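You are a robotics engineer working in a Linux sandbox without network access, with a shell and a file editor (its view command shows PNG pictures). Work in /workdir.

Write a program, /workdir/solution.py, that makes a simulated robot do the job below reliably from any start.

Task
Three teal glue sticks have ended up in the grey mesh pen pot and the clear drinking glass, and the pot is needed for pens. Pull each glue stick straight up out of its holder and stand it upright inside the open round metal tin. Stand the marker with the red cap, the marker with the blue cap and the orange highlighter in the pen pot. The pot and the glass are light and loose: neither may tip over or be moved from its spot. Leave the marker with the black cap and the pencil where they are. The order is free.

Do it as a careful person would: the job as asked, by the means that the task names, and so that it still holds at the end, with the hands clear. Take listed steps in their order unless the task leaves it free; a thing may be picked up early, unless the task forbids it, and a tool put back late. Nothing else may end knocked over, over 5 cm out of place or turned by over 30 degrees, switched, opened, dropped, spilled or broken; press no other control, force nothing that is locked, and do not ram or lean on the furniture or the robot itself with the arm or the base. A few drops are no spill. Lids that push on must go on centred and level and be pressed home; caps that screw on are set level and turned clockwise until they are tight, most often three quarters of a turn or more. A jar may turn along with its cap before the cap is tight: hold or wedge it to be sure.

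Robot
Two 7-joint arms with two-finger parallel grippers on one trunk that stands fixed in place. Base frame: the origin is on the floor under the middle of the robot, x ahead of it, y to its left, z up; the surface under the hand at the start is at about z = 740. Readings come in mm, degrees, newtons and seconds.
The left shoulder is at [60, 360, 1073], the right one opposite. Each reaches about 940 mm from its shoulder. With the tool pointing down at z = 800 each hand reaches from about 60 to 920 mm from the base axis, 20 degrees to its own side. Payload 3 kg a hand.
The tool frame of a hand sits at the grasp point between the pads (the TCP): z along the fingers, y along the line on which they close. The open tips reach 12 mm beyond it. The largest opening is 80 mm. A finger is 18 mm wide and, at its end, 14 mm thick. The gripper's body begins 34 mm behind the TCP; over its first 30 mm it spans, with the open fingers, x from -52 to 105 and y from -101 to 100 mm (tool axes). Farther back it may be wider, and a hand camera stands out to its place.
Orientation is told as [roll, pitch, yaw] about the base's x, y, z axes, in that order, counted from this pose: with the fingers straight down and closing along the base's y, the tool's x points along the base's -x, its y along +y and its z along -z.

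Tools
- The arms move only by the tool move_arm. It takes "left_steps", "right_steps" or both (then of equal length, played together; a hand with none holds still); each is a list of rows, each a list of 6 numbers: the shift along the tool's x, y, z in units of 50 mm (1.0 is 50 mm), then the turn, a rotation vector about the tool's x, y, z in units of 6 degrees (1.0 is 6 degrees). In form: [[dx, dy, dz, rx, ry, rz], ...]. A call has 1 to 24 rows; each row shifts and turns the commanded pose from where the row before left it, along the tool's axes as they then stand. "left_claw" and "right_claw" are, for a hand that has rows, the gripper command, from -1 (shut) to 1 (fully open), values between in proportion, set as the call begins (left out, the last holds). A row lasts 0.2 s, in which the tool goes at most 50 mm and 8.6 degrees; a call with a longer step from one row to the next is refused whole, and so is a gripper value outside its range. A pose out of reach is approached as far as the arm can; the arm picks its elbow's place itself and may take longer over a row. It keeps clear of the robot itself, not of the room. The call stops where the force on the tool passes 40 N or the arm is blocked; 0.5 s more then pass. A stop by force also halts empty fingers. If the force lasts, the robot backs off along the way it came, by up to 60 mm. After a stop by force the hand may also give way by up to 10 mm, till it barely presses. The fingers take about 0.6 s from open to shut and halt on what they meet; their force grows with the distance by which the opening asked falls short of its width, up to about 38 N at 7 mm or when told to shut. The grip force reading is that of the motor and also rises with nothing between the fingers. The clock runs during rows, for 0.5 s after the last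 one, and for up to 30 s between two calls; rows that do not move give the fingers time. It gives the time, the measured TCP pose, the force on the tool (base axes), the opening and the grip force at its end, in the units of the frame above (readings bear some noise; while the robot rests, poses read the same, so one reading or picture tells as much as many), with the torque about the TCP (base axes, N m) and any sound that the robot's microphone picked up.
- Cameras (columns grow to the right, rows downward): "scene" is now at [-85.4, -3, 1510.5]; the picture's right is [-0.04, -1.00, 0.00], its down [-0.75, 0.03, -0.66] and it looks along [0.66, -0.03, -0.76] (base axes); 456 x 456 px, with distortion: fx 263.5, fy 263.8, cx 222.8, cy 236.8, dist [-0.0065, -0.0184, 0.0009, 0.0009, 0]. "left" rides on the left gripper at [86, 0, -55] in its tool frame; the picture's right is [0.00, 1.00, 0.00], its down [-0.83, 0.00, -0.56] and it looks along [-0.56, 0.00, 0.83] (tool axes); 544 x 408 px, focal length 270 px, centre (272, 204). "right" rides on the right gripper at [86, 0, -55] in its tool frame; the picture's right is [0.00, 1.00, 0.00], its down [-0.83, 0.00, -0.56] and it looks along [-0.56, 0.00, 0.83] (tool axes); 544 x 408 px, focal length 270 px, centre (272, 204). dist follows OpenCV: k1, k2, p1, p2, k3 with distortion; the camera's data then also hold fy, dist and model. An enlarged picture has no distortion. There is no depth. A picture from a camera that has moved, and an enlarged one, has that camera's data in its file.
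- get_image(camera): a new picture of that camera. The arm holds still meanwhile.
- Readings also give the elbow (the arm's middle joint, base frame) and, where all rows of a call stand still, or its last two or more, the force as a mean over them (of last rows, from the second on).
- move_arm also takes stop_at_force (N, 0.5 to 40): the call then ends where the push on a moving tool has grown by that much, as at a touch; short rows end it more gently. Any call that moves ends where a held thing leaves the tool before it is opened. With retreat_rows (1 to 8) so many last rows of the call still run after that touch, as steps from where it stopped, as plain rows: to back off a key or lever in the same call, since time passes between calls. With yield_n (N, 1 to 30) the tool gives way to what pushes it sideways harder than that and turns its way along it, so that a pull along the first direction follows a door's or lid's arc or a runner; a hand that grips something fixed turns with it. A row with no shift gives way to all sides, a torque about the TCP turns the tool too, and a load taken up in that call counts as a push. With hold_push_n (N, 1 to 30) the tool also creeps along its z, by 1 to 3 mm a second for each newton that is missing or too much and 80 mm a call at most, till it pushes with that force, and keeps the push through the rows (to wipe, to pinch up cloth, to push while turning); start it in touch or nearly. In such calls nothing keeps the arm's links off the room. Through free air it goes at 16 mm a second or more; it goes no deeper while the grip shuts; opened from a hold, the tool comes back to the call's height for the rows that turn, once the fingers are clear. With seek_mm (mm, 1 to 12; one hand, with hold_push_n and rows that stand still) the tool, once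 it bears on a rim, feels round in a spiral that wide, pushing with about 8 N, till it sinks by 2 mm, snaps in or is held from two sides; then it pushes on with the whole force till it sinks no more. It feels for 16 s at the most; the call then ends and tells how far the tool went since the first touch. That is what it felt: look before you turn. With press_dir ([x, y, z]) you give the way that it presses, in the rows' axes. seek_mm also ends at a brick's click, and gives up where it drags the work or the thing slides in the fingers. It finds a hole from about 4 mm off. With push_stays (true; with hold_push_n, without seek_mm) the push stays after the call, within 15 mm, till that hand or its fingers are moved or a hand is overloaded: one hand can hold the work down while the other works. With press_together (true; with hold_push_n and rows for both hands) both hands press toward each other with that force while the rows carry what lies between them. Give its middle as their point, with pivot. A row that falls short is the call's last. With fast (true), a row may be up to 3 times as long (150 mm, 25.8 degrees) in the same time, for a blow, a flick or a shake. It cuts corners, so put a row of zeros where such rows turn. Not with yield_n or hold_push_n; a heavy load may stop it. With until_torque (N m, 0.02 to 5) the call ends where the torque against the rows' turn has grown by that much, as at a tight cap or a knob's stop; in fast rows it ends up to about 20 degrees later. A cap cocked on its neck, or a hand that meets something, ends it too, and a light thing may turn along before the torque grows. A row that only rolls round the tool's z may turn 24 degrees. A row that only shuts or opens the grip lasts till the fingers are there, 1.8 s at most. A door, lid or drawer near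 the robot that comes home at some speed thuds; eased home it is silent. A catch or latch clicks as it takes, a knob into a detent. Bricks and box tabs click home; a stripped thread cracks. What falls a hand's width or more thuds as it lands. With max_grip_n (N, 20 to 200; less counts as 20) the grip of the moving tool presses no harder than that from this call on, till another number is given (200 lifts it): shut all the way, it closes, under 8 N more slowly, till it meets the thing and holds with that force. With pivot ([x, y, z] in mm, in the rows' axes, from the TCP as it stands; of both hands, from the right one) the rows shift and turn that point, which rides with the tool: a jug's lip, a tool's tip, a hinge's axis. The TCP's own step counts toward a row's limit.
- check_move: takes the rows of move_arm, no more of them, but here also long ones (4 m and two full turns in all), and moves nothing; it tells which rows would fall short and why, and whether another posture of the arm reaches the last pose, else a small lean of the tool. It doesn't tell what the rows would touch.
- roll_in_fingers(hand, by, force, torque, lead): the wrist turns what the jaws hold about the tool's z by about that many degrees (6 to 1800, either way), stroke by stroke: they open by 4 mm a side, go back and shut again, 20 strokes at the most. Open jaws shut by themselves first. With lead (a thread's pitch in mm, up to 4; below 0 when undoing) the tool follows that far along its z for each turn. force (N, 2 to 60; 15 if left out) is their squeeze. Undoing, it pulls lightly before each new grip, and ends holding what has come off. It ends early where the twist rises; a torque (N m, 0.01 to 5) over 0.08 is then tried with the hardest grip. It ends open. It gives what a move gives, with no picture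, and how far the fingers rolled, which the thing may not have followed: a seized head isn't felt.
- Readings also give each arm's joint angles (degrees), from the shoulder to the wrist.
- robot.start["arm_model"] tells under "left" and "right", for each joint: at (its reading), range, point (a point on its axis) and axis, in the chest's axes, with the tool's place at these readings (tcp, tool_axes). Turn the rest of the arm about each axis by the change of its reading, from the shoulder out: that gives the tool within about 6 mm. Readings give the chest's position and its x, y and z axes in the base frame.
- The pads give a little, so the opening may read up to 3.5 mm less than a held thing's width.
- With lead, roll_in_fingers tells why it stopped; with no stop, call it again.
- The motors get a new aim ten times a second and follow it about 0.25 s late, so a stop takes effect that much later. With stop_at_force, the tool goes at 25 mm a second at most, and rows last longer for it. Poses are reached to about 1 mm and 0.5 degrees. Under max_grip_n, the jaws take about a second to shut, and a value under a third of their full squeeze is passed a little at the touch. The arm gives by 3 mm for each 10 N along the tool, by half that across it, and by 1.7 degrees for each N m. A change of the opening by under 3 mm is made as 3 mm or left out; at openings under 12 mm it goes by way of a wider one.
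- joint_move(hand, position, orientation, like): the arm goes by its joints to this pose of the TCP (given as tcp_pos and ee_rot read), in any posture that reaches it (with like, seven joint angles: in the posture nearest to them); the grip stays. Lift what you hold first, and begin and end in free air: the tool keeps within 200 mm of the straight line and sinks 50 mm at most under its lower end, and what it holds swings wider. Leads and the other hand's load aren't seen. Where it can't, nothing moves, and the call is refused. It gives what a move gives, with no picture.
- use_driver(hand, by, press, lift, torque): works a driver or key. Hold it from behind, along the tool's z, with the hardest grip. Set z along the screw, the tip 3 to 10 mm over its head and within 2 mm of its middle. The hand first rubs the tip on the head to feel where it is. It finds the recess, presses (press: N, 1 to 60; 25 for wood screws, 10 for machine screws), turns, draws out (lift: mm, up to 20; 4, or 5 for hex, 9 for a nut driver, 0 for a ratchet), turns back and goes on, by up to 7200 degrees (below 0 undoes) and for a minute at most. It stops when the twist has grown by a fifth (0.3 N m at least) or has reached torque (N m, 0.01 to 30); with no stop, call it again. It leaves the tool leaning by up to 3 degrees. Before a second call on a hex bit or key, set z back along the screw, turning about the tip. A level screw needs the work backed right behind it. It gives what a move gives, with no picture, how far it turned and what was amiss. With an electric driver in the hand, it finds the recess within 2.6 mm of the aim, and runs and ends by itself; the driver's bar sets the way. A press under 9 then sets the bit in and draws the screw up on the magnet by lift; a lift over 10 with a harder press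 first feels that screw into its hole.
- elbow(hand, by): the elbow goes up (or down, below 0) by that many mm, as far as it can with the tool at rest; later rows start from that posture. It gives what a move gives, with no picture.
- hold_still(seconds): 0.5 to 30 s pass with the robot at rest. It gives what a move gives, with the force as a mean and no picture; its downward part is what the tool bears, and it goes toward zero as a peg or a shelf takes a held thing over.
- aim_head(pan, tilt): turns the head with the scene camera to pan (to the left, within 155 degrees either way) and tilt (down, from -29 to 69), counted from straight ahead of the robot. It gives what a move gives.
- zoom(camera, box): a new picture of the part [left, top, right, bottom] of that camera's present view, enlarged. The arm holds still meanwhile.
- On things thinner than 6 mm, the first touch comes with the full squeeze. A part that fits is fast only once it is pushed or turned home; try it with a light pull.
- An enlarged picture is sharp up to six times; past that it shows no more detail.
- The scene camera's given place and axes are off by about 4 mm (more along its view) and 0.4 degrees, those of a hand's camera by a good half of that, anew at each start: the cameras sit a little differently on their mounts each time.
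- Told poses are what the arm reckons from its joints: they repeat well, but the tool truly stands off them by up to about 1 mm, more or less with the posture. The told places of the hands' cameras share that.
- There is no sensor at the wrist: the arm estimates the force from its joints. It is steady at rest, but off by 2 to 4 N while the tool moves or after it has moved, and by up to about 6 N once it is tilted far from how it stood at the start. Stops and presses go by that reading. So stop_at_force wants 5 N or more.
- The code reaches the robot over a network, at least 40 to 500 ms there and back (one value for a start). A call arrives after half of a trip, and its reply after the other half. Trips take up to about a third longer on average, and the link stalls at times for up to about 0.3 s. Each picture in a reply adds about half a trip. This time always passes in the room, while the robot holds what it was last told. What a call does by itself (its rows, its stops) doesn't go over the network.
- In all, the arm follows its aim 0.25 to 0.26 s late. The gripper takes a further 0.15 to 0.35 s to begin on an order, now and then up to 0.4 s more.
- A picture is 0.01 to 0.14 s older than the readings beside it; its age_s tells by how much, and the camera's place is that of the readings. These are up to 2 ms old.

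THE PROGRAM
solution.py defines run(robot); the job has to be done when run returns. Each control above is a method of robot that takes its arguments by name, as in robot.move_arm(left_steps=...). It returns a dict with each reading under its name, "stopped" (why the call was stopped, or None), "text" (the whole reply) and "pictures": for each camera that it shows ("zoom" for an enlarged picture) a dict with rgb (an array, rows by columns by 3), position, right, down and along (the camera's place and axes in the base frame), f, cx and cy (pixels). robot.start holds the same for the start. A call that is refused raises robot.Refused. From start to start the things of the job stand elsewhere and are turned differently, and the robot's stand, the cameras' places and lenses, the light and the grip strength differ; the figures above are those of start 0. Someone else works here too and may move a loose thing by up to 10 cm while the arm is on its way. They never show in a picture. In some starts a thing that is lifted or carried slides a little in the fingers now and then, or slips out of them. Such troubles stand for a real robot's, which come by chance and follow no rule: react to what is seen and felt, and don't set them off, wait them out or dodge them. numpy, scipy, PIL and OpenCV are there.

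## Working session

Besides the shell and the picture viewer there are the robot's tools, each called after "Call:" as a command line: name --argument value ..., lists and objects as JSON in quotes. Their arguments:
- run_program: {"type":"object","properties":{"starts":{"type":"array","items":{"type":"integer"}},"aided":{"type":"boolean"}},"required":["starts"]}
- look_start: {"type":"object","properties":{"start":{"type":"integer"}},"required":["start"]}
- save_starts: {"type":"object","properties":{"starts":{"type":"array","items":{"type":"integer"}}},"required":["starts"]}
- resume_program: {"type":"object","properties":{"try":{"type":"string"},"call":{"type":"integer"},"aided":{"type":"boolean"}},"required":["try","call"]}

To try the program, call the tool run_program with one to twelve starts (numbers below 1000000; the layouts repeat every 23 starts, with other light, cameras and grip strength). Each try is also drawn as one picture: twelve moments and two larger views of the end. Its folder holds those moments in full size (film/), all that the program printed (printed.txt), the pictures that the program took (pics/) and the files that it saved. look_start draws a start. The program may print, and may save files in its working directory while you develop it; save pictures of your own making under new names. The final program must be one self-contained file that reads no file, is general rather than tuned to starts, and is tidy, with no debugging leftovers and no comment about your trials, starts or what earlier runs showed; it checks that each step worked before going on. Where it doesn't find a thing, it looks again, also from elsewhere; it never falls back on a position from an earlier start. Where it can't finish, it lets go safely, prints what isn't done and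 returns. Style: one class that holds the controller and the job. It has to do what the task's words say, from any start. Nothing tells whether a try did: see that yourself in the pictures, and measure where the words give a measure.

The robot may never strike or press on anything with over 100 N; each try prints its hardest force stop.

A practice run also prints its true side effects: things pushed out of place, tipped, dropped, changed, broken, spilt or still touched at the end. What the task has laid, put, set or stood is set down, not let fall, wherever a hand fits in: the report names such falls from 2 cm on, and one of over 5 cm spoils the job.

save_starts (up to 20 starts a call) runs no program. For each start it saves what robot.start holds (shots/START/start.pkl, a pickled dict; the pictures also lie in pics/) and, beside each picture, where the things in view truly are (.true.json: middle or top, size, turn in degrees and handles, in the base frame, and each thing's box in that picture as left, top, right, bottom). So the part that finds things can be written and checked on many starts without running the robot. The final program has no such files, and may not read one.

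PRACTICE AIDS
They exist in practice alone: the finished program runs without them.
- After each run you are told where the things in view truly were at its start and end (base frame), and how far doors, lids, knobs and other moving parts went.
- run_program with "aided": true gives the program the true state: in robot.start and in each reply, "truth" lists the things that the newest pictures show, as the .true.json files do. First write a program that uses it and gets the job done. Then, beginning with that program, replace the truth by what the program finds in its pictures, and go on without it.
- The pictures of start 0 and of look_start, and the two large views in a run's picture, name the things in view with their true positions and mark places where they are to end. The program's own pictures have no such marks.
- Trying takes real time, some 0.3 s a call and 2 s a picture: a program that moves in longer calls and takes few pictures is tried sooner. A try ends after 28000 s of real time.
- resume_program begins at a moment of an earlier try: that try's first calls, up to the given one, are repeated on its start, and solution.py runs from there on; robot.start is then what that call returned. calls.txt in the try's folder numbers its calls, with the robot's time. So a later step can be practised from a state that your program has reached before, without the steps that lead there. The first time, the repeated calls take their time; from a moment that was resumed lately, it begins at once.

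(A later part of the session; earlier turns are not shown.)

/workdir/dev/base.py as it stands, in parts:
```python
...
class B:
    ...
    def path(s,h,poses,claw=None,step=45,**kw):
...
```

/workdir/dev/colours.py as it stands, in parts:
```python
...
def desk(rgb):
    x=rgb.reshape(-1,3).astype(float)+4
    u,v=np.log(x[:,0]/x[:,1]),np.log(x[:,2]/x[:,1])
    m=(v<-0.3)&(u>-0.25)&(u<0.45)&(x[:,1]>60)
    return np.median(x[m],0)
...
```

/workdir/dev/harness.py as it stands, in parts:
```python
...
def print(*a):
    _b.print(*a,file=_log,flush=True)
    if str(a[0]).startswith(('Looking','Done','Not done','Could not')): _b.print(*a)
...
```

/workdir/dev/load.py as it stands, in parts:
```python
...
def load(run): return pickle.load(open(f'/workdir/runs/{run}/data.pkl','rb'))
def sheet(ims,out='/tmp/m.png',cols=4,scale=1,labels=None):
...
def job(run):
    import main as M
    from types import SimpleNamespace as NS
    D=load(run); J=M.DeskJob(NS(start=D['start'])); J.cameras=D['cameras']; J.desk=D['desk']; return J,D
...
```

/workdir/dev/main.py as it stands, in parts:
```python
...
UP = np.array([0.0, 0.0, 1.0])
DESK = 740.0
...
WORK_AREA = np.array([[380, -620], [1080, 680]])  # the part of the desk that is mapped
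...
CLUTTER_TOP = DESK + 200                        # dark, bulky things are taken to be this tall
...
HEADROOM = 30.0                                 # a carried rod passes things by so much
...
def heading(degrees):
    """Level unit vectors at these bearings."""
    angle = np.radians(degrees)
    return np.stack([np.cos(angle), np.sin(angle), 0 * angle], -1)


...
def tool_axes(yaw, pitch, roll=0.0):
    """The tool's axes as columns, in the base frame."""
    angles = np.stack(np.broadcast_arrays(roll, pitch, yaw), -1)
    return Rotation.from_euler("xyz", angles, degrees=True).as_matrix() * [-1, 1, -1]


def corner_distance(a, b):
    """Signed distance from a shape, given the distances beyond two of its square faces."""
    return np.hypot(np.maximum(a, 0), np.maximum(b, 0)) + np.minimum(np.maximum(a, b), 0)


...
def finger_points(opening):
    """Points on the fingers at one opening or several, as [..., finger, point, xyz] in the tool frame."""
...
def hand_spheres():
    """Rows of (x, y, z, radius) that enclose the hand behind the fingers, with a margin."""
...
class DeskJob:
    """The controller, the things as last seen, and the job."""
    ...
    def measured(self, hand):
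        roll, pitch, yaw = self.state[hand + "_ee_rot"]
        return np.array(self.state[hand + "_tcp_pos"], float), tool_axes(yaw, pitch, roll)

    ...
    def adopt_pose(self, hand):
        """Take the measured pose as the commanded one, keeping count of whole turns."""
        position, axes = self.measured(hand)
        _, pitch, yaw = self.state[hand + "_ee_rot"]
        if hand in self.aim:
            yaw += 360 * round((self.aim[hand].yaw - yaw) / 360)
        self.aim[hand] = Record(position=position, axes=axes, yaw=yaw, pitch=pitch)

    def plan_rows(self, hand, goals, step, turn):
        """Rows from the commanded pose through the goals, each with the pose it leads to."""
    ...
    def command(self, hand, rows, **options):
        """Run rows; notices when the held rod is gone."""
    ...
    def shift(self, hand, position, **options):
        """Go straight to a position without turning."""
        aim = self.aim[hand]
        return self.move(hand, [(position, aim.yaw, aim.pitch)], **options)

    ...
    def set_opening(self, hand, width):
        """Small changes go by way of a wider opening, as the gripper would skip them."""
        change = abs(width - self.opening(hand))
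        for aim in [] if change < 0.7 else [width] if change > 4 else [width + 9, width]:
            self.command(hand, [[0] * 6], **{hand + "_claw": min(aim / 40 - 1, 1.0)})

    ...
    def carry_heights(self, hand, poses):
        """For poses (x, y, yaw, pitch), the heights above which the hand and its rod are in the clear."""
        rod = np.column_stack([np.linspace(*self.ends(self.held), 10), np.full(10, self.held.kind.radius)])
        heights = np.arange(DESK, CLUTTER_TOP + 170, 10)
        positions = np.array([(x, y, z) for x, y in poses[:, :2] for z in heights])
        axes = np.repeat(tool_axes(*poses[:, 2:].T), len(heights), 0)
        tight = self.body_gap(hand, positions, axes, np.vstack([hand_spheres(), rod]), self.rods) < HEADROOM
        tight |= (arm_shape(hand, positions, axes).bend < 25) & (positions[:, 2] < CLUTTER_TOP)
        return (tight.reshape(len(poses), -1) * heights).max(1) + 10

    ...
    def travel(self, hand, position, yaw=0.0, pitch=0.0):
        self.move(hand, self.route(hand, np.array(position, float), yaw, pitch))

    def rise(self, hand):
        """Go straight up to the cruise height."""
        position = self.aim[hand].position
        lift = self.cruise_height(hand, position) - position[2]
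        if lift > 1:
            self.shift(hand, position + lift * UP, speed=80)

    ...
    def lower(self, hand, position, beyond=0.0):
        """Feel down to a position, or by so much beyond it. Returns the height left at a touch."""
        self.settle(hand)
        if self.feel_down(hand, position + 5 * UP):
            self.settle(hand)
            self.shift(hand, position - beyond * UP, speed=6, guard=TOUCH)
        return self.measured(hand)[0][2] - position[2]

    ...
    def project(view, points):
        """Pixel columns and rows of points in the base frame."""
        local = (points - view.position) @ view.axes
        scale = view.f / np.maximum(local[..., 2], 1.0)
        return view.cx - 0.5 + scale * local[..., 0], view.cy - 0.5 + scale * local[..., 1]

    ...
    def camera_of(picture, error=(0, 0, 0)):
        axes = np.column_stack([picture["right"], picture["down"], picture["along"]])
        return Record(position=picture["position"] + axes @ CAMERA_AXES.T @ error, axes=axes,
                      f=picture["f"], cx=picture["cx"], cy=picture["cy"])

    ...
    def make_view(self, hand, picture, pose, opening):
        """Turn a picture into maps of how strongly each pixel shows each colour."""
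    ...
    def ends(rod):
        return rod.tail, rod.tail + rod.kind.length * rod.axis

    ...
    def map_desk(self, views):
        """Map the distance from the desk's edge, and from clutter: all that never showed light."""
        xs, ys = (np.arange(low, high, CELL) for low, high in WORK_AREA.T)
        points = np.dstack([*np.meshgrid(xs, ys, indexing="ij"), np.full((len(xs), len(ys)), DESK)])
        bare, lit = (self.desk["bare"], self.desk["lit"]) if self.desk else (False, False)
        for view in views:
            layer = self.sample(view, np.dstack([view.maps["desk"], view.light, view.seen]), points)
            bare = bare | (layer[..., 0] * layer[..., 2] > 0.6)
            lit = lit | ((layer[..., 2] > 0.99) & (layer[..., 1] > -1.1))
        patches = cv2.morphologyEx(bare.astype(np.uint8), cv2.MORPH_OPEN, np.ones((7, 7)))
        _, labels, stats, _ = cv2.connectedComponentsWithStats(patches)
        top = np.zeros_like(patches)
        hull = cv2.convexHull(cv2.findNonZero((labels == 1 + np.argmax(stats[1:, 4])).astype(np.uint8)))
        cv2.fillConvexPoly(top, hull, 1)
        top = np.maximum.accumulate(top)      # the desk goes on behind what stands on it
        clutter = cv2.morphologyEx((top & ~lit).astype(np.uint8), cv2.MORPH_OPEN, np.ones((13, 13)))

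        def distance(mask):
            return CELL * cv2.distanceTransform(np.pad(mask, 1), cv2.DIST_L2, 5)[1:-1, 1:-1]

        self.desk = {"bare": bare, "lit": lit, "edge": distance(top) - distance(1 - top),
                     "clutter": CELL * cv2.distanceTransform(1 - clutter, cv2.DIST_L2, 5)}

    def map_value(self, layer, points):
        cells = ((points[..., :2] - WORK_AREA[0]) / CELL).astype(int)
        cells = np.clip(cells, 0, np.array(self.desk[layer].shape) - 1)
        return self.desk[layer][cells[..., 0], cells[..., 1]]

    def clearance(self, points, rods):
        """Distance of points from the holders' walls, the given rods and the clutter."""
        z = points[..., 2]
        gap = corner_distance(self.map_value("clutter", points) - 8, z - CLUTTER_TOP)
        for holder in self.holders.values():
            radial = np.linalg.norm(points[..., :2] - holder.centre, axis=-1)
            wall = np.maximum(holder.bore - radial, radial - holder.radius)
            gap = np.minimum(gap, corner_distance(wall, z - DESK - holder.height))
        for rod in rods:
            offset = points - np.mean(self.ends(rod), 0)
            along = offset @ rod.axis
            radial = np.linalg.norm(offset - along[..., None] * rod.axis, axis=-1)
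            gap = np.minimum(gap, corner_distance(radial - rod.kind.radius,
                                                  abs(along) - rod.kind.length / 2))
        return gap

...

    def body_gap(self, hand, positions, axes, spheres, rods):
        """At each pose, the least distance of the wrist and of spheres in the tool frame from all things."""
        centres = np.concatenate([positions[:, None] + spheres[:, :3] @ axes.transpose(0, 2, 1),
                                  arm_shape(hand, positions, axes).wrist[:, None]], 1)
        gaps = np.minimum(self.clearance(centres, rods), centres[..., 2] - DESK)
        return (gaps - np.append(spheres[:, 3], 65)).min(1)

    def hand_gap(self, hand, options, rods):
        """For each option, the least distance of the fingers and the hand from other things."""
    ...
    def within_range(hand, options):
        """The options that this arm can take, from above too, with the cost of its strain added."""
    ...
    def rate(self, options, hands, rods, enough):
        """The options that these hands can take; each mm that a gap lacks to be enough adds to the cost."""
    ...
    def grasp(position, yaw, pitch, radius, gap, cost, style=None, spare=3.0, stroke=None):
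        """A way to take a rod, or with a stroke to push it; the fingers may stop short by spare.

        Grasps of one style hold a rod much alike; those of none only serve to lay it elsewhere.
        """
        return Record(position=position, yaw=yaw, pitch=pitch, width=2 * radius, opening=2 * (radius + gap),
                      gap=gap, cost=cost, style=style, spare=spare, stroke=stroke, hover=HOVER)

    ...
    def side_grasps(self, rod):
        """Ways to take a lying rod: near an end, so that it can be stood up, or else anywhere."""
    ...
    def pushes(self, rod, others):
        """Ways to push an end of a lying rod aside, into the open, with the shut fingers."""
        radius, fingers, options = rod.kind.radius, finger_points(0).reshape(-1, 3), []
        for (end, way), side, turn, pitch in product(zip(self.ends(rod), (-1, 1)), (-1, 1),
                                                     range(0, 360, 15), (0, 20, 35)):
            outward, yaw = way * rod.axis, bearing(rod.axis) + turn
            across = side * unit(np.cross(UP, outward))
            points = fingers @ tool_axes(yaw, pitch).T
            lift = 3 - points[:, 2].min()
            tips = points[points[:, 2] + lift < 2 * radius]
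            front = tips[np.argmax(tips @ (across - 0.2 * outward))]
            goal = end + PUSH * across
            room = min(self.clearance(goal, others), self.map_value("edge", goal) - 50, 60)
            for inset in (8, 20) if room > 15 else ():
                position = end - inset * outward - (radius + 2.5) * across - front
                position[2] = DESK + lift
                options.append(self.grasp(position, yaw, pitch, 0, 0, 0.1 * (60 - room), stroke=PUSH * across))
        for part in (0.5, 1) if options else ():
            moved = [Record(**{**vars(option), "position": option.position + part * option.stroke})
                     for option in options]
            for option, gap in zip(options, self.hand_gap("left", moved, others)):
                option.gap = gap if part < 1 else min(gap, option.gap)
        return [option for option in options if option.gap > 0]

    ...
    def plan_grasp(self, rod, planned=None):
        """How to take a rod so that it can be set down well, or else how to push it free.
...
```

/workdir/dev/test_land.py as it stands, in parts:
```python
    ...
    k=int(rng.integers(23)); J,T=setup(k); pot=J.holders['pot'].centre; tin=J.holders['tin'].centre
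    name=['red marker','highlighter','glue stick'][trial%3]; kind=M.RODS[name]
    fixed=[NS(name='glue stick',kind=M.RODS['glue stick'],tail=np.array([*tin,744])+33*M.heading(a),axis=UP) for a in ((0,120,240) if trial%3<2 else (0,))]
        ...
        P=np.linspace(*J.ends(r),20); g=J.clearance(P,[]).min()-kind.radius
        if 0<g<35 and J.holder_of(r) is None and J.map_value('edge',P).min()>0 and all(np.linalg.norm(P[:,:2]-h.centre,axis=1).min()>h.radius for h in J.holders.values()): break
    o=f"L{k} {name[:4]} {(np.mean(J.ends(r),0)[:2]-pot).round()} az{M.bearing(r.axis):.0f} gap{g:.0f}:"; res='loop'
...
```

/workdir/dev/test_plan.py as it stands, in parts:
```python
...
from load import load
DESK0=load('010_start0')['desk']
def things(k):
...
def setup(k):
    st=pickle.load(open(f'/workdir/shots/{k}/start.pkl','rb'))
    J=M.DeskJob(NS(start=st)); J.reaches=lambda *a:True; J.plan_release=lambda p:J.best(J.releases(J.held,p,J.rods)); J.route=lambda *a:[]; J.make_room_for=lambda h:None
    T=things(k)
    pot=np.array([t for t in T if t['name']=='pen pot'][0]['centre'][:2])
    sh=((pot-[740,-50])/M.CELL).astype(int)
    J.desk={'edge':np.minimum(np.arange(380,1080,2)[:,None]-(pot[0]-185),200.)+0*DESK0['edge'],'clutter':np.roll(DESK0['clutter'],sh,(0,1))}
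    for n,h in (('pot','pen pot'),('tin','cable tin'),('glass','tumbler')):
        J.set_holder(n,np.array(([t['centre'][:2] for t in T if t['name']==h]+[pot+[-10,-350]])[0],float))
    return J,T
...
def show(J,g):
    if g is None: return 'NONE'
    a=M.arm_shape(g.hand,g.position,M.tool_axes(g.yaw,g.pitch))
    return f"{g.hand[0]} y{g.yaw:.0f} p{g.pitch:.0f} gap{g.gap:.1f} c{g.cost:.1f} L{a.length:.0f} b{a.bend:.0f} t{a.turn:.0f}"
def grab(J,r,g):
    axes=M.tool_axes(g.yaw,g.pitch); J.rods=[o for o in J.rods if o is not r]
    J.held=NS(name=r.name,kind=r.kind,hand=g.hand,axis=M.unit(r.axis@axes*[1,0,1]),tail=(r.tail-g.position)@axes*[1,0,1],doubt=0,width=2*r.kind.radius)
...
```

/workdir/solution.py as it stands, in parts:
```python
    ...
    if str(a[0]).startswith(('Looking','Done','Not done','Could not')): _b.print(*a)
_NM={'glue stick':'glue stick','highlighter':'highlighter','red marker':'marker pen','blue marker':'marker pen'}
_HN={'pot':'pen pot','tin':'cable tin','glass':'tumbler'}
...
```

View /tmp/m.png

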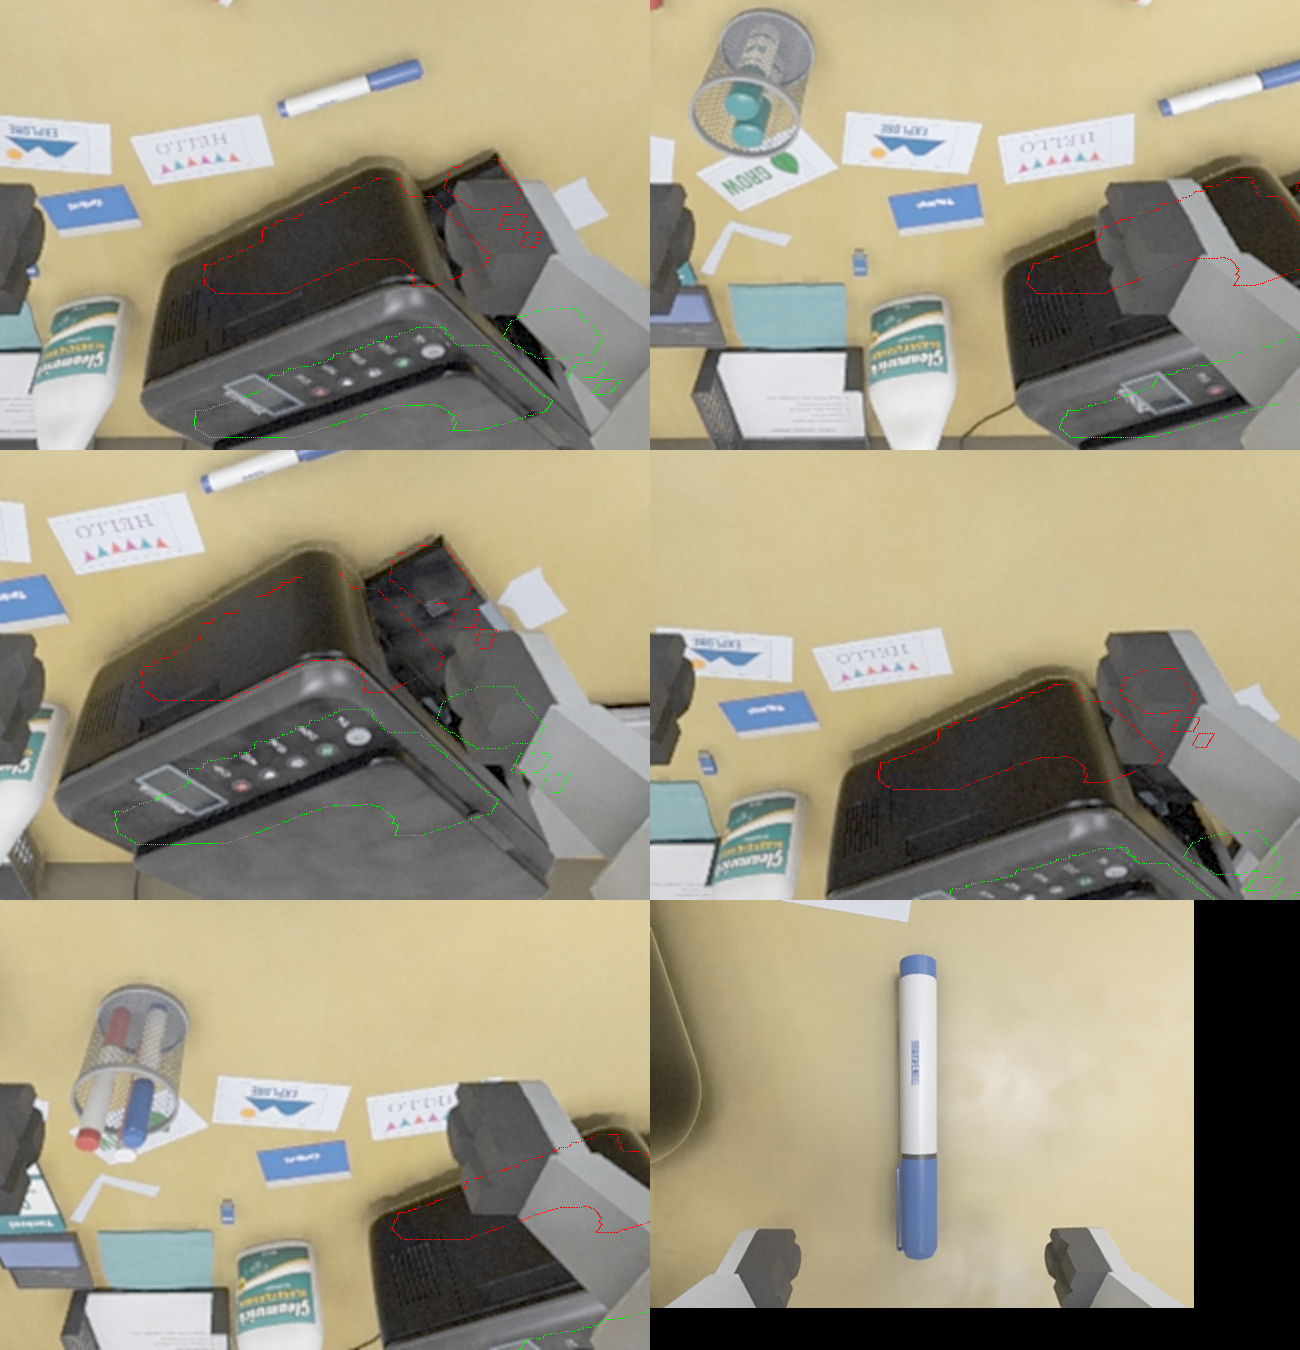

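```bash
cd /workdir/dev; cat > slips.py <<'E'
import re,glob,sys,numpy as np
for f in sorted(sum((glob.glob(f'/workdir/runs/{p}_start*/log.txt') for p in sys.argv[1:]),[])):
    L=open(f).read().split('\n'); last=None
    for i,l in enumerate(L):
        m=re.search(r'FETCH (\w+) ?(\[[^]]*\]) el(-?\d+)',l)
        if m: last=m; t0=None
        m=re.match(r'#\d+ t(\d+)    lowered',l)
        if m and t0 is None if last else False: t0=int(m[1])
        if 'held thing left' in l and l.startswith('      #'):
            m=re.search(r't(\d+) \w+ (\[[^]]*\])',l); p=np.array(eval(m[2])); c=np.array(eval(last[2])); n=last[1]
            found=[]
            for k in L[i+1:]:
                if 'FETCH' in k or 'END' in k:
                    if k.find('FETCH '+n)>0: found=[k[k.find('FETCH')+6:][:44]]
                    break
                if re.search(r'\? \w+ '+n,k) and float(re.search(r'q([\d.]+)',k)[1])>.4: found.append(k.strip()[2:50])
            print(f.split('/')[-2][:11].ljust(11),n.ljust(4),c.astype(int),'dt',int(m[1])-t0,'tcp',p.astype(int),'->',found[-1:] )
E
python3 slips.py 017 018 019
```

```text
017_start11 red  [578 241 749] dt 4 tcp [619 264 873] -> ['red [625.0, 260.0, 749.0] el0 az-141 q0.64 e']
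017_start11 high [646 445 748] dt 4 tcp [678 409 925] -> ['high[638.0, 454.0, 748.0] el0 az-49 q0.81 e[']
017_start11 high [638 454 748] dt 8 tcp [ 635  261 1011] -> ['high[633.0, 293.0, 748.0] el0 az-29 q0.71 e[']
017_start12 red  [567 137 749] dt 3 tcp [557 181 849] -> ['red [563.0, 138.0, 749.0] el0 az-77 q0.74 e[']
017_start12 red  [563 138 749] dt 2 tcp [551 183 814] -> ['red [564.0, 140.0, 749.0] el0 az-76 q0.70 e[']
017_start12 blue [694 188 749] dt 3 tcp [682 193 814] -> ['blue[691.0, 190.0, 749.0] el0 az154 q0.65 e[']
017_start12 blue [691 190 749] dt 3 tcp [679 194 822] -> ['blue[688.0, 193.0, 749.0] el0 az154 q0.77 e[']
017_start12 blue [680 281 749] dt 8 tcp [ 652  115 1016] -> ['blue[721.0, 134.0, 749.0] el0 az-2 q0.62 e[-']
017_start12 blue [721 134 749] dt 548 tcp [695 239 969] -> []
017_start13 red  [552  89 749] dt 14 tcp [667  97 987] -> ['None red [682.0, 104.0, 751.0] el2 az173 q0.73 e']
017_start17 glue [675 -51 792] dt 3 tcp [680 -50 913] -> ['glue[676.0, -56.0, 792.0] el90 az0 q0.66 e[0']
017_start17 glue [676 -56 792] dt 2 tcp [682 -54 891] -> ['glue[676.0, -56.0, 792.0] el90 az0 q0.67 e[1']
017_start17 glue [ 680 -400  800] dt 3 tcp [ 677 -399  895] -> ['glue[680.0, -400.0, 800.0] el90 az0 q0.73 e[']
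017_start17 blue [705 348 749] dt 6 tcp [ 682  305 1008] -> ['blue[705.0, 344.0, 749.0] el0 az63 q0.76 e[-']
017_start22 red  [620  75 749] dt 15 tcp [ 479 -388 1100] -> ['red [634.0, 42.0, 749.0] el0 az-90 q0.62 e[1']
017_start22 red  [634  42 749] dt 13 tcp [710 -22 986] -> ['red [677.0, 8.0, 797.0] el-50 az137 q0.61 e[']
017_start22 blue [687 169 753] dt 3 tcp [726 139 813] -> ['blue[688.0, 170.0, 751.0] el2 az-41 q0.69 e[']
017_start22 high [640 278 748] dt 3 tcp [686 259 833] -> ['high[642.0, 271.0, 748.0] el0 az-24 q0.71 e[']
017_start22 high [642 271 748] dt 7 tcp [ 698  100 1011] -> ['high[650.0, 130.0, 748.0] el0 az-13 q0.73 e[']
017_start3  glue [625   0 792] dt 3 tcp [629   0 927] -> ['glue[625.0, 4.0, 792.0] el90 az0 q0.67 e[-0.']
017_start5  blue [663 368 749] dt 4 tcp [663 415 925] -> ['blue[664.0, 369.0, 749.0] el0 az-87 q0.78 e[']
017_start5  blue [681  40 749] dt 14 tcp [ 677  105 1015] -> ['blue[685.0, 124.0, 749.0] el0 az41 q0.70 e[-']
017_start5  blue [683  41 749] dt 14 tcp [ 676  105 1016] -> ['blue[715.0, 128.0, 749.0] el0 az52 q0.73 e[-']
017_start8  high [505 184 748] dt 5 tcp [457 192 955] -> []
018_start35 glue [704  49 792] dt 3 tcp [700  50 938] -> ['glue[708.0, 37.0, 792.0] el90 az0 q0.84 e[0.']
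018_start36 high [680 348 748] dt 7 tcp [695 177 830] -> ['high[668.0, 225.0, 748.0] el0 az-42 q0.76 e[']
018_start36 high [666 172 748] dt 2 tcp [612 176 790] -> ['high[665.0, 171.0, 748.0] el0 az-4 q0.81 e[1']
018_start36 high [597 238 748] dt 21 tcp [675  76 919] -> ['high[678.0, 69.0, 805.0] el90 az0 q0.64 e[0.']
018_start36 high [678  69 805] dt 3 tcp [675  69 951] -> ['high[679.0, 68.0, 805.0] el90 az0 q0.65 e[0.']
019_start48 blue [674 318 749] dt 6 tcp [710 227 835] -> ['blue[688.0, 281.0, 749.0] el0 az-49 q0.69 e[']
019_start48 blue [688 281 749] dt 6 tcp [721 135 862] -> ['blue[715.0, 179.0, 749.0] el0 az-58 q0.67 e[']
019_start49 blue [664 371 749] dt 4 tcp [701 341 899] -> ['None blue[798.0, 402.0, 749.0] el0 az109 q0.65 e']
019_start52 blue [728 273 749] dt 3 tcp [749 231 790] -> ['blue[729.0, 272.0, 749.0] el0 az117 q0.66 e[']
019_start52 high [675 395 748] dt 7 tcp [696 226 830] -> ['high[665.0, 262.0, 748.0] el0 az-13 q0.71 e[']
019_start55 glue [ 680 -401  800] dt 3 tcp [ 679 -401  897] -> ['glue[680.0, -400.0, 800.0] el90 az0 q0.70 e[']
019_start55 high [619 250 748] dt 2 tcp [649 211 789] -> ['high[620.0, 251.0, 748.0] el0 az-51 q0.70 e[']
019_start55 blue [703 165 749] dt 8 tcp [ 680  -14 1010] -> ['blue[657.0, 70.0, 749.0] el0 az-53 q0.72 e[1']
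019_start55 blue [657  70 749] dt 3 tcp [648  80 861] -> ['blue[657.0, 68.0, 749.0] el0 az-53 q0.76 e[1']
019_start55 blue [657  68 749] dt 4 tcp [627 106 847] -> ['blue[658.0, 68.0, 749.0] el0 az-52 q0.68 e[1']
019_start55 blue [658  68 749] dt 8 tcp [599  81 899] -> ['blue[635.0, 71.0, 749.0] el0 az-1 q0.75 e[0.']
019_start55 blue [635  71 749] dt 14 tcp [609 160 801] -> ['blue[623.0, 158.0, 749.0] el0 az0 q0.79 e[1.']
```

```bash
cd /workdir/dev; python3 - <<'E'
s=open('main.py').read()
old="""        clutter = cv2.morphologyEx((top & ~lit).astype(np.uint8), cv2.MORPH_OPEN, np.ones((13, 13)))
"""
new="""        clutter = cv2.morphologyEx((top & ~lit).astype(np.uint8), cv2.MORPH_OPEN, np.ones((11, 11)))
        for _ in range(13):                   # a glossy side mirrors the desk, and so shows light
            clutter = cv2.dilate(clutter, np.ones((3, 3))) & ~patches
        clutter = np.maximum.accumulate(clutter)
"""
assert old in s
s=s.replace(old,new)
open('main.py','w').write(s)
E
cat > test_map.py <<'E'
from load import *
import main as M, sys, glob
ims=[]
for run in sorted(r.split('/')[-1] for p in sys.argv[1:] for r in glob.glob(f'/workdir/runs/{p}_start*')):
    J,D=job(run); S=D['shots']; J.desk=None
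    pot=[d for d in S if d['holders']][0]['holders']['pot'].centre
    V=[J.make_view(d['hand'],d['pic'],d['pose'],d['w']) for d in S[:4]]
    J.map_desk(V)
    c=J.desk['clutter']
    im=np.zeros((*c.shape,3),np.uint8); im[J.desk['lit']]=(120,120,120); im[J.desk['bare']]=(184,160,102); im[c<=0,0]=255
    im[abs(J.desk['edge'])<3]=(0,255,0)
    face=pot+np.array([[118,470],[290,255]])
    cv2.line(im,*[tuple(((p-M.WORK_AREA[0])/2).astype(int)[::-1].tolist()) for p in face],(0,255,255),1)
    ims.append(im[::-1,::-1])
    print(run,J.map_value('clutter',np.linspace(*face,6)).round())
sheet(ims,cols=3,scale=.7)
E
python3 test_map.py 019 018
```

```text
018_start31 [26. 13. 11. 13. 13. 14.]
018_start35 [21.  6. 17. 15. 17. 14.]
018_start36 [24. 11. 19. 19. 18. 16.]
019_start46 [34. 14. 16. 16. 17. 18.]
019_start47 [27. 12. 10. 12. 13. 13.]
019_start48 [26. 13.  9. 14. 16. 14.]
019_start49 [30. 14. 16. 13. 14. 11.]
019_start50 [28. 13. 14. 16. 13. 13.]
019_start51 [40. 22. 10. 16. 23. 23.]
019_start52 [35. 16. 13. 14. 16. 24.]
019_start53 [30. 15.  8. 13. 16. 13.]
019_start55 [30. 16. 16. 14. 13. 15.]
019_start56 [24.  9.  6. 11. 13. 11.]
019_start57 [30. 12. 13. 10. 13. 13.]
019_start60 [32. 11. 10. 12. 12. 13.]
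```

View /tmp/m.png

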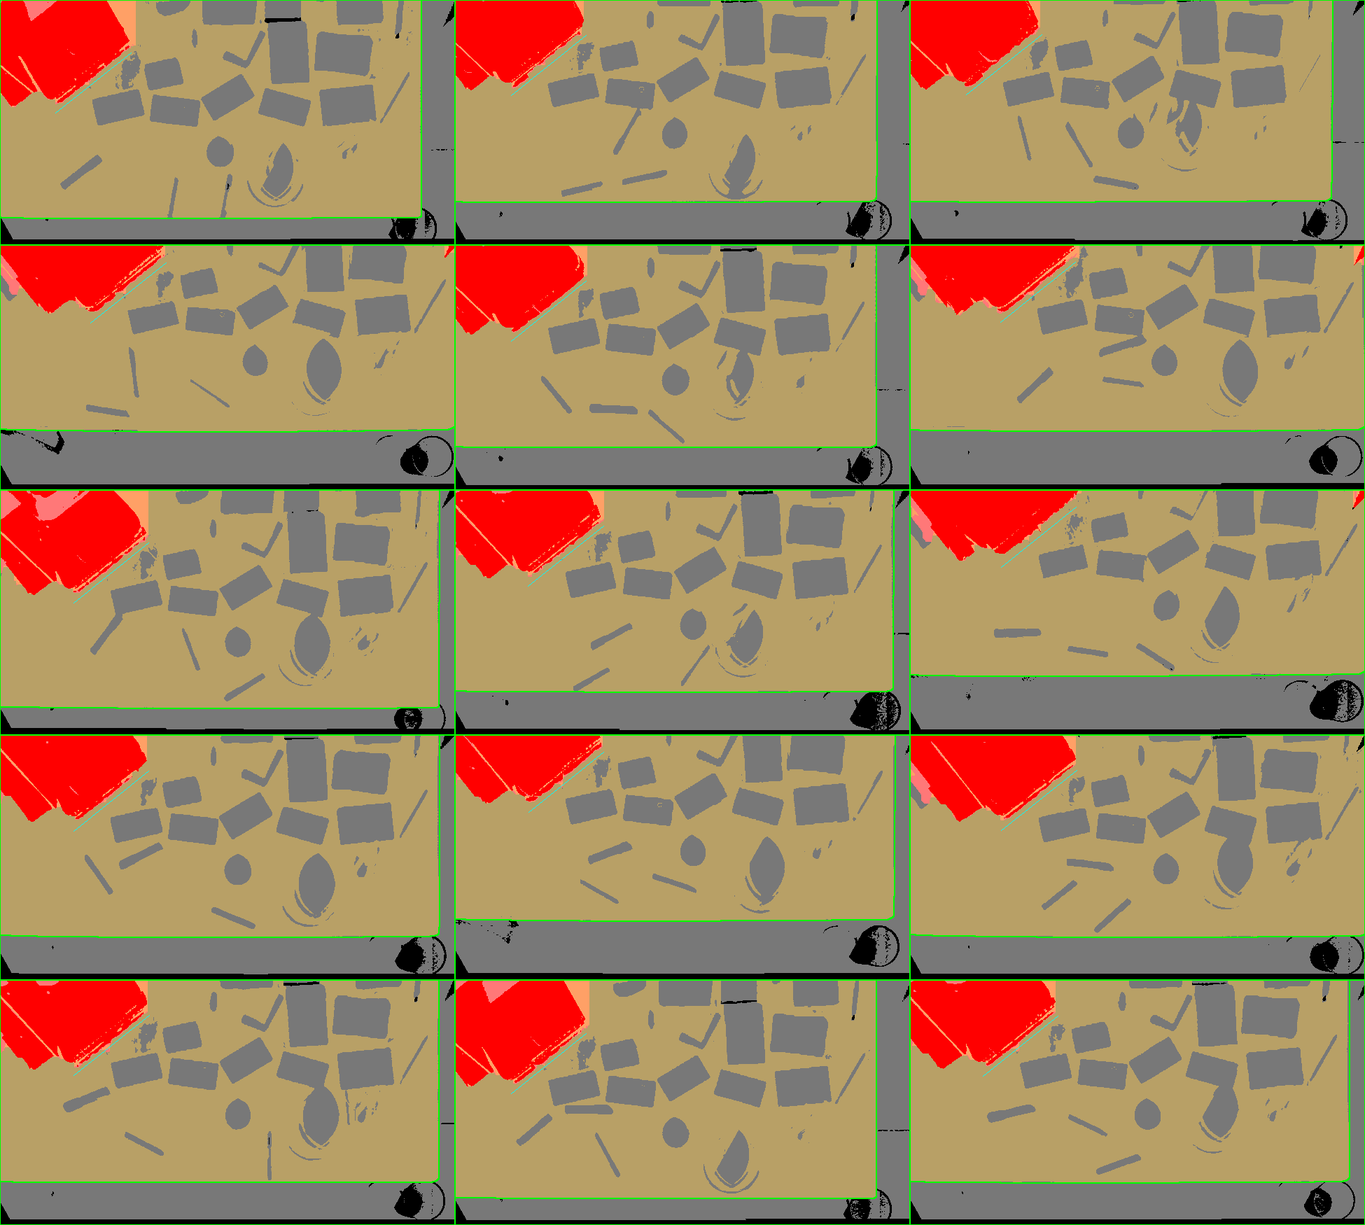

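```bash
cd /workdir/dev; python3 - <<'E'
from load import *
import main as M
J,D=job('019_start56'); J.desk=None
J.map_desk([J.make_view(d['hand'],d['pic'],d['pose'],d['w']) for d in D['shots'][:4]])
S=[d for d in D['shots'] if d['tag']=='survey' and d['hand']=='left']+[d for d in D['shots'] if 201<=d['n']<=206]
ims=[]
for d in [S[0],S[2],S[4],S[-1]]:
    v=J.camera_of(d['pic'],J.cameras['left'].error)
    im=np.clip(255*(d['pic']['rgb']/255.)**0.55,0,255).astype(np.uint8)
    k=2; im=cv2.resize(im,None,fx=k,fy=k,interpolation=cv2.INTER_CUBIC)
    c=J.desk['clutter']<=8
    cs,_=cv2.findContours(c.astype(np.uint8),cv2.RETR_EXTERNAL,cv2.CHAIN_APPROX_NONE)
    for cn in cs:
        P=cn[:,0,::-1]*2.+M.WORK_AREA[0]
        for z,col in ((740,(255,0,0)),(900,(0,255,0))):
            u,w=J.project(v,np.column_stack([P,np.full(len(P),z)]))
            for a,b in zip((u+.5)*k,(w+.5)*k): cv2.circle(im,(int(a),int(b)),1,col,1)
    ims.append(im[-450:,300:950] if d['tag']=='survey' else im[::2,::2][:450,:650]); print(d['pose'][0])
sheet(ims,cols=2)
E
```

```text
[ 499.4  330.2 1079.9]
[ 580.2  398.6 1089.2]
[ 440.6  301.2 1050. ]
[713.1 471.6 810.9]
```

View /tmp/m.png

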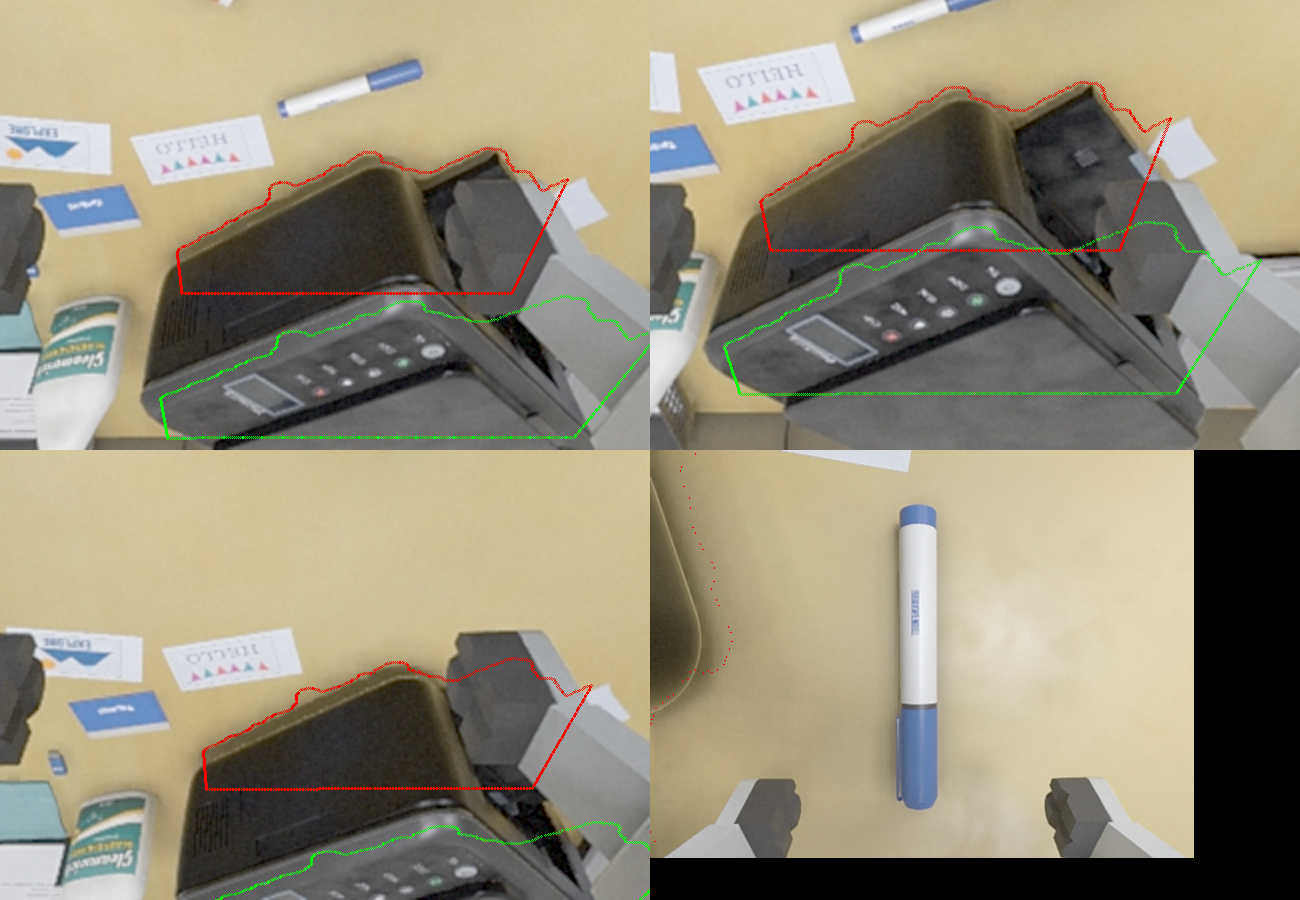

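```bash
cd /workdir/dev; python3 - <<'E'
s=open('main.py').read()
def rep(a,b):
    global s
    assert s.count(a)==1,a
    s=s.replace(a,b)
rep('''    def clearance(self, points, rods):
        """Distance of points from the holders' walls, the given rods and the clutter."""
        z = points[..., 2]
        gap = corner_distance(self.map_value("clutter", points) - 8, z - CLUTTER_TOP)
''','''    def clearance(self, points, rods, margin=12):
        """Distance of points from the holders' walls, the given rods and a margin round the clutter."""
        z = points[..., 2]
        gap = corner_distance(self.map_value("clutter", points) - margin, z - CLUTTER_TOP)
''')
rep('''    def body_gap(self, hand, positions, axes, spheres, rods):''','''    def body_gap(self, hand, positions, axes, spheres, rods, **margin):''')
rep("gaps = np.minimum(self.clearance(centres, rods), centres[..., 2] - DESK)","gaps = np.minimum(self.clearance(centres, rods, **margin), centres[..., 2] - DESK)")
rep("""        tight = self.body_gap(hand, positions, axes, np.vstack([hand_spheres(), rod]), self.rods) < HEADROOM
""","""        spheres = np.vstack([hand_spheres(), rod])
        tight = self.body_gap(hand, positions, axes, spheres, self.rods, margin=13 - HEADROOM) < HEADROOM
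""")
open('main.py','w').write(s)
E
cat > /tmp/t.py <<'E'
import sys; sys.path.insert(0,'/workdir/dev')
from load import *
from test_plan import show,grab,NS
import main as M
def setup(run,n):
    J,D=job(run); J.desk=None
    J.map_desk([J.make_view(d['hand'],d['pic'],d['pose'],d['w']) for d in D['shots'][:4]])
    d=[d for d in D['shots'] if d['n']>=n][0]; J.rods,J.holders=d['rods'],d['holders']
    J.reaches=lambda *a:True; J.make_room_for=lambda h:None
    return J
if __name__=='__main__':
  J=setup('019_start56',173)
  o=J.grasp(np.array([749.7,381.8,755.9]),-68,30,8.7,12,0)
  for z in (0,55,107): o.position[2]=755.9+z; print(J.hand_gap('left',[o],[]))
  J=setup('019_start49',204); r=[r for r in J.rods if r.name=='blue marker'][0]
  g=J.plan_grasp(r); print(show(J,g),g.position); grab(J,r,g)
  print(J.carry_heights('left',np.array([[*g.position[:2],g.yaw,g.pitch]])))
  J=setup('019_start49',235); r=[r for r in J.rods if r.name=='blue marker'][0]; print(J.ends(r),J.map_value('clutter',np.array(J.ends(r))))
  g=J.plan_grasp(r); print(show(J,g))
E
python3 /tmp/t.py
```

```text
[-8.64340591]
[-8.64340591]
[-7.60620117]
l y142 p30 gap12.0 c5.0 L470 b19 t40 [625.6655391  400.11945234 755.89230485]
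[940.]
(array([818.1902236 , 338.61872716, 748.7       ]), array([777.65885137, 467.39064905, 748.7       ])) [44.36899 10.     ]
NONE
```

```bash
cd /workdir/dev; sed -i 's/arm_shape(hand, positions, axes).bend < 25/arm_shape(hand, positions, axes).bend < 16/; s/range(0, 360, 15), (0, 20, 35)):/range(0, 360, 15), (0, 20, 35, 45)):/' main.py; cat > /tmp/t2.py <<'E'
import sys; sys.path.insert(0,'/tmp')
from t import *
J=setup('019_start49',204); r=[r for r in J.rods if r.name=='blue marker'][0]
for o in sorted(J.rate(list(J.side_grasps(r)),M.SIDE,[],10),key=lambda o:o.cost):
    if o.style and o.opening>40: print(o.style,show(J,o))
J=setup('019_start49',235); r=[r for r in J.rods if r.name=='blue marker'][0]
P=J.pushes(r,[]); print(len(P))
for o in P:
    print(o.position.round(),round(o.yaw),o.pitch,o.stroke.round(),round(o.gap,1),J.hand_gap('left',[o],[]).round(1),len(J.within_range('left',[o]))) if J.hand_gap('left',[o],[])[0]>-14 else 0
E
python3 /tmp/t2.py
```

```text
(-1, 30) l y142 p30 gap12.0 c3.8 L470 b19 t40
(1, 22) l y-38 p22 gap7.0 c4.6 L632 b63 t-25
(1, 0) l y-38 p0 gap12.0 c4.9 L566 b32 t-36
(-1, 30) l y142 p30 gap12.0 c6.5 L464 b20 t39
(1, 0) l y-38 p0 gap12.0 c7.5 L575 b34 t-35
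(1, 30) l y-38 p30 gap2.9 c7.9 L659 b75 t-24
(1, 22) l y-38 p22 gap4.2 c10.1 L641 b64 t-25
0
```

```bash
cd /workdir/dev; python3 - <<'E'
s=open('test_plan.py').read()
s=s.replace("DESK0=load('010_start0')['desk']","""from load import job
_J,_D=job('019_start46'); _J.desk=None; _J.map_desk([_J.make_view(d['hand'],d['pic'],d['pose'],d['w']) for d in _D['shots'][:4]]); DESK0=_J.desk""")
s=s.replace("np.roll(DESK0['clutter'],sh,(0,1))","__import__('scipy.ndimage').ndimage.shift(DESK0['clutter'],sh,order=0,mode='nearest')")
open('test_plan.py','w').write(s)
s=open('test_land.py').read()
s=s.replace("name=['red marker','highlighter','glue stick'][trial%3]","trial=trial%2 if len(sys.argv)>3 else trial; name=['red marker','highlighter','glue stick'][trial%3]")
s=s.replace("if 0<g<35 and","if len(sys.argv)>3 and np.mean(J.ends(r),0)[1]<pot[1]-10: continue\n        if 0<g<35 and")
open('test_land.py','w').write(s)
E
(python3 test_plan.py > /tmp/plan.txt; grep -E "NONE|lay" /tmp/plan.txt; tail -1 /tmp/plan.txt) > /tmp/a.txt & python3 test_land.py 2 60 left; wait; cat /tmp/a.txt
```

```text
L13 high [14. 88.] az146 gap32: grasp(l p0 g12.0) lay[ -9. 146.] grasp(l p30 g12.0) HOME
L22 high [ 5. 53.] az178 gap5: push(r y103 p45 g8.0) grasp(r p30 g12.0) lay[-95. 199.] grasp(l p22 g12.0) HOME
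L21 high [-33.  69.] az-143 gap26: push(l y97 p45 g9.9) grasp(l p30 g12.0) HOME
L6 red  [47. 87.] az14 gap24: grasp(l p0 g10.4) lay[-11. 154.] grasp(l p30 g12.0) HOME
L12 high [127.   5.] az171 gap20: NONE
L12 red  [62. 81.] az-165 gap14: grasp(l p0 g12.0) lay[-104.  150.] grasp(l p30 g8.4) HOME
L11 high [107.  47.] az-143 gap10: grasp(l p0 g12.0) lay[ 11. 190.] grasp(l p22 g12.0) HOME
L2 high [86. 52.] az-19 gap29: push(l y71 p45 g0.4) push(l y94 p45 g10.2) grasp(l p30 g12.0) HOME
L18 red  [43. 28.] az130 gap2: push(l y55 p45 g6.7) grasp(l p30 g11.7) HOME
L7 high [-3. 53.] az-166 gap4: push(l y89 p45 g8.0) push(l y97 p45 g10.2) push(l y89 p45 g10.2) NONE
L7 high [-117.   42.] az151 gap17: grasp(r p30 g12.0) lay[-131.   -4.] grasp(r p30 g12.0) lay[-131.   -4.] grasp(r p30 g12.0) lay[-131.   -4.] grasp(r p22 g12.0) lay[-131.   -4.] grasp(r p22 g12.0) lay[-131.   -4.] grasp(r p30 g12.0) lay[-132.   -3.]
L22 red  [113.  40.] az25 gap5: NONE
L2 high [71. 49.] az147 gap31: push(l y72 p45 g1.3) grasp(l p30 g12.0) HOME
L6 red  [107.  84.] az-142 gap20: grasp(l p0 g12.0) lay[-57. 160.] grasp(l p30 g12.0) HOME
L5 high [101.  74.] az6 gap30: push(l y96 p45 g2.5) push(l y89 p45 g10.2) grasp(l p0 g12.0) lay[-146.  170.] grasp(l p22 g12.0) HOME
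L9 red  [113.  -2.] az-45 gap31: push(r y-90 p20 g8.8) push(r y200 p20 g12.3) NONE
L0 high [115.   3.] az4 gap6: NONE
L22 high [ 0. 65.] az40 gap1: push(l y100 p45 g10.2) push(l y92 p45 g6.7) NONE
L19 red  [120.  29.] az158 gap31: grasp(l p0 g12.0) lay[-58. 160.] grasp(l p30 g12.0) HOME
L5 high [96. 97.] az-114 gap34: push(l y96 p45 g10.2) push(l y104 p45 g10.2) push(l y-159 p45 g10.2) NONE
L18 red  [138.  -2.] az25 gap34: push(l y-185 p20 g18.6) NONE
L5 red  [60. -2.] az58 gap4: NONE
L0 high [-78.  -1.] az48 gap9: NONE
L14 red  [58.  4.] az-66 gap6: NONE
L0 high [-40.  50.] az47 gap15: push(l y107 p45 g10.2) grasp(l p30 g12.0) HOME
L7 red  [-110.    1.] az-154 gap9: grasp(r p0 g5.2) lay[-108.  160.] grasp(l p30 g12.0) HOME
L13 high [-76.  -1.] az-135 gap4: push(r y150 p45 g10.2) NONE
L16 red  [26. 82.] az-166 gap25: grasp(l p0 g7.9) lay[-78. 160.] grasp(l p30 g12.0) HOME
L4 high [41. 74.] az-164 gap12: push(l y91 p45 g10.2) push(l y-127 p0 g6.5) NONE
[(('high', 'home0'), 13), (('high', 'home1'), 5), (('high', 'home2'), 2), (('high', 'home3'), 1), (('high', 'loop'), 1), (('high', 'none'), 8), (('red ', 'home0'), 18), (('red ', 'home1'), 7), (('red ', 'none'), 5)]
   red [598. -21.] az-123: l y-123 p0 gap6.3 c22.5 L583 b35 t-87  ->  NONE lay [679. 129. 753.] l y45 p0 gap25.2 c6.6 L584 b35 t65 again l y45 p30 gap12.0 c1.8 L658 b67 t42  ->  l y-80 p-60 gap6.4 c0.9 L635 b44 t-124
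   hig [674. 394.] az35: l y35 p22 gap12.0 c15.5 L613 b61 t21  ->  NONE lay [601. 160. 756.] l y-0 p22 gap25.9 c-0.5 L576 b57 t13 again l y0 p30 gap12.0 c2.4 L648 b75 t12  ->  l y-80 p-60 gap5.9 c1.7 L564 b48 t-136
   red [694. 189.] az151: l y-209 p0 gap12.0 c19.5 L568 b33 t166  ->  NONE lay [654. 249. 753.] l y45 p0 gap24.1 c4.8 L528 b28 t56 again l y45 p30 gap12.0 c1.6 L622 b65 t32  ->  l y-80 p-60 gap6.4 c0.8 L563 b49 t-136
   red [618.  76.] az-176: l y4 p22 gap12.0 c15.5 L630 b63 t21  ->  NONE lay [645.  53. 755.] l y90 p22 gap34.7 c13.3 L567 b29 t77 again l y90 p30 gap12.0 c3.0 L556 b33 t60  ->  l y-80 p-60 gap6.4 c0.9 L635 b44 t-124
[5.9 5.9 6.4 6.4] [0.9 1.1 1.7 2.3]
```

```bash
cd /workdir/dev; cat > exp1.py <<'E'


def run(robot):
    J=DeskJob(robot); h='left'; J.missing=lambda n:0
    def pen(near):
        J.travel(h,[near[0]-20,near[1],950])
        T=[t for t in robot.get_image(camera=h)['truth'] if t['name'] in('marker pen','highlighter')]
        t=min(T,key=lambda t:np.linalg.norm(np.array(t['centre'][:2])-near[:2]))
        return np.array(t['centre'],float),t['yaw'],t
    fingers=finger_points(0).reshape(-1,3)
    def push(near,pitch,side):
        c,az,t=pen(near); R=8.5
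        if abs((az+90*side+180)%360-180)>110: az+=180
        out=heading(az); across=heading(az+90*side); yaw=(az+90*side+(180 if pitch<0 else 0)+180)%360-180
        if yaw>110: yaw-=360
        pts=fingers@tool_axes(yaw,pitch).T; lift=3-pts[:,2].min(); tips=pts[pts[:,2]+lift<2*R]
        front=tips[np.argmax(tips@(across-.2*out))]
        p=c+55*out-(R+2.5)*across-front; p[2]=DESK+lift
        J.travel(h,p+40*UP,yaw,pitch); J.lower(h,p)
        ok=J.shift(h,p+40*across,speed=25,guard=8); d=J.measured(h)[0]-p; F=J.state['left_ft_force']
        J.rise(h); c2,az2,_=pen(c)
        print('push',t['name'],pitch,'ok',ok,'hand',round(d@across),F,'pen across %.0f along %.0f turn %.0f'%((c2-c)@across,(c2-c)@out,(az2-az+90)%180-90)); return c2
    def drag(near,pitch,turn,way,N):
        c,az,t=pen(near); R=8.5
        az=(az+90)%180-90; out=heading(az); across=heading(az+90); yaw=az+turn
        if yaw>105: yaw-=180
        A=tool_axes(yaw,pitch); tip=A@[-6.5*np.sign(pitch),0,12]
        p=c+way*25*out-tip; p[2]=c[2]+R-tip[2]
        J.travel(h,p+40*UP,yaw,pitch); left=J.lower(h,p,beyond=3)
        a=J.aim[h]; rows=[r for r,_ in J.plan_rows(h,[(a.position+way*60*out,a.yaw,a.pitch)],5,5)]
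        J.command(h,rows,hold_push_n=N,press_dir=(-UP@a.axes).tolist()); J.adopt_pose(h); d=J.measured(h)[0]-p; F=J.state['left_ft_force']
        J.rise(h); c2,az2,_=pen(c)
        print('drag',t['name'],pitch,turn,N,'left %.1f'%left,'hand',round(d@out),round(d[2],1),F,J.state['stopped'],'pen across %.0f along %.0f turn %.0f'%((c2-c)@across,(c2-c)@out,(az2-az+90)%180-90)); return c2
    J.set_opening(h,0)
    T=[t for t in robot.start['truth'] if t['name'] in('marker pen','highlighter')]
    t=min(T,key=lambda t:np.linalg.norm(np.array(t['centre'][:2])-[640,250])); c=np.array(t['centre'],float)
    if t['name']=='highlighter' or True:
        for k,(pitch,turn,N) in enumerate([(0,0,5),(0,90,5),(30,0,5),(30,45,5),(30,90,5),(-25,90,5),(-25,45,5),(0,45,8)]):
            try: c=drag(c,pitch,turn,(1,-1)[k%2],N)
            except Exception as e: print('drag',pitch,turn,repr(e)[:200]); J.rise(h)
        for k,pitch in enumerate([45,35,20,-25,0]):
            try: c=push(c,pitch,(1,-1)[k%2])
            except Exception as e: print('push',pitch,repr(e)[:200]); J.rise(h)
E
cat main.py exp1.py > ../solution.py
```

```text
(no output)
```

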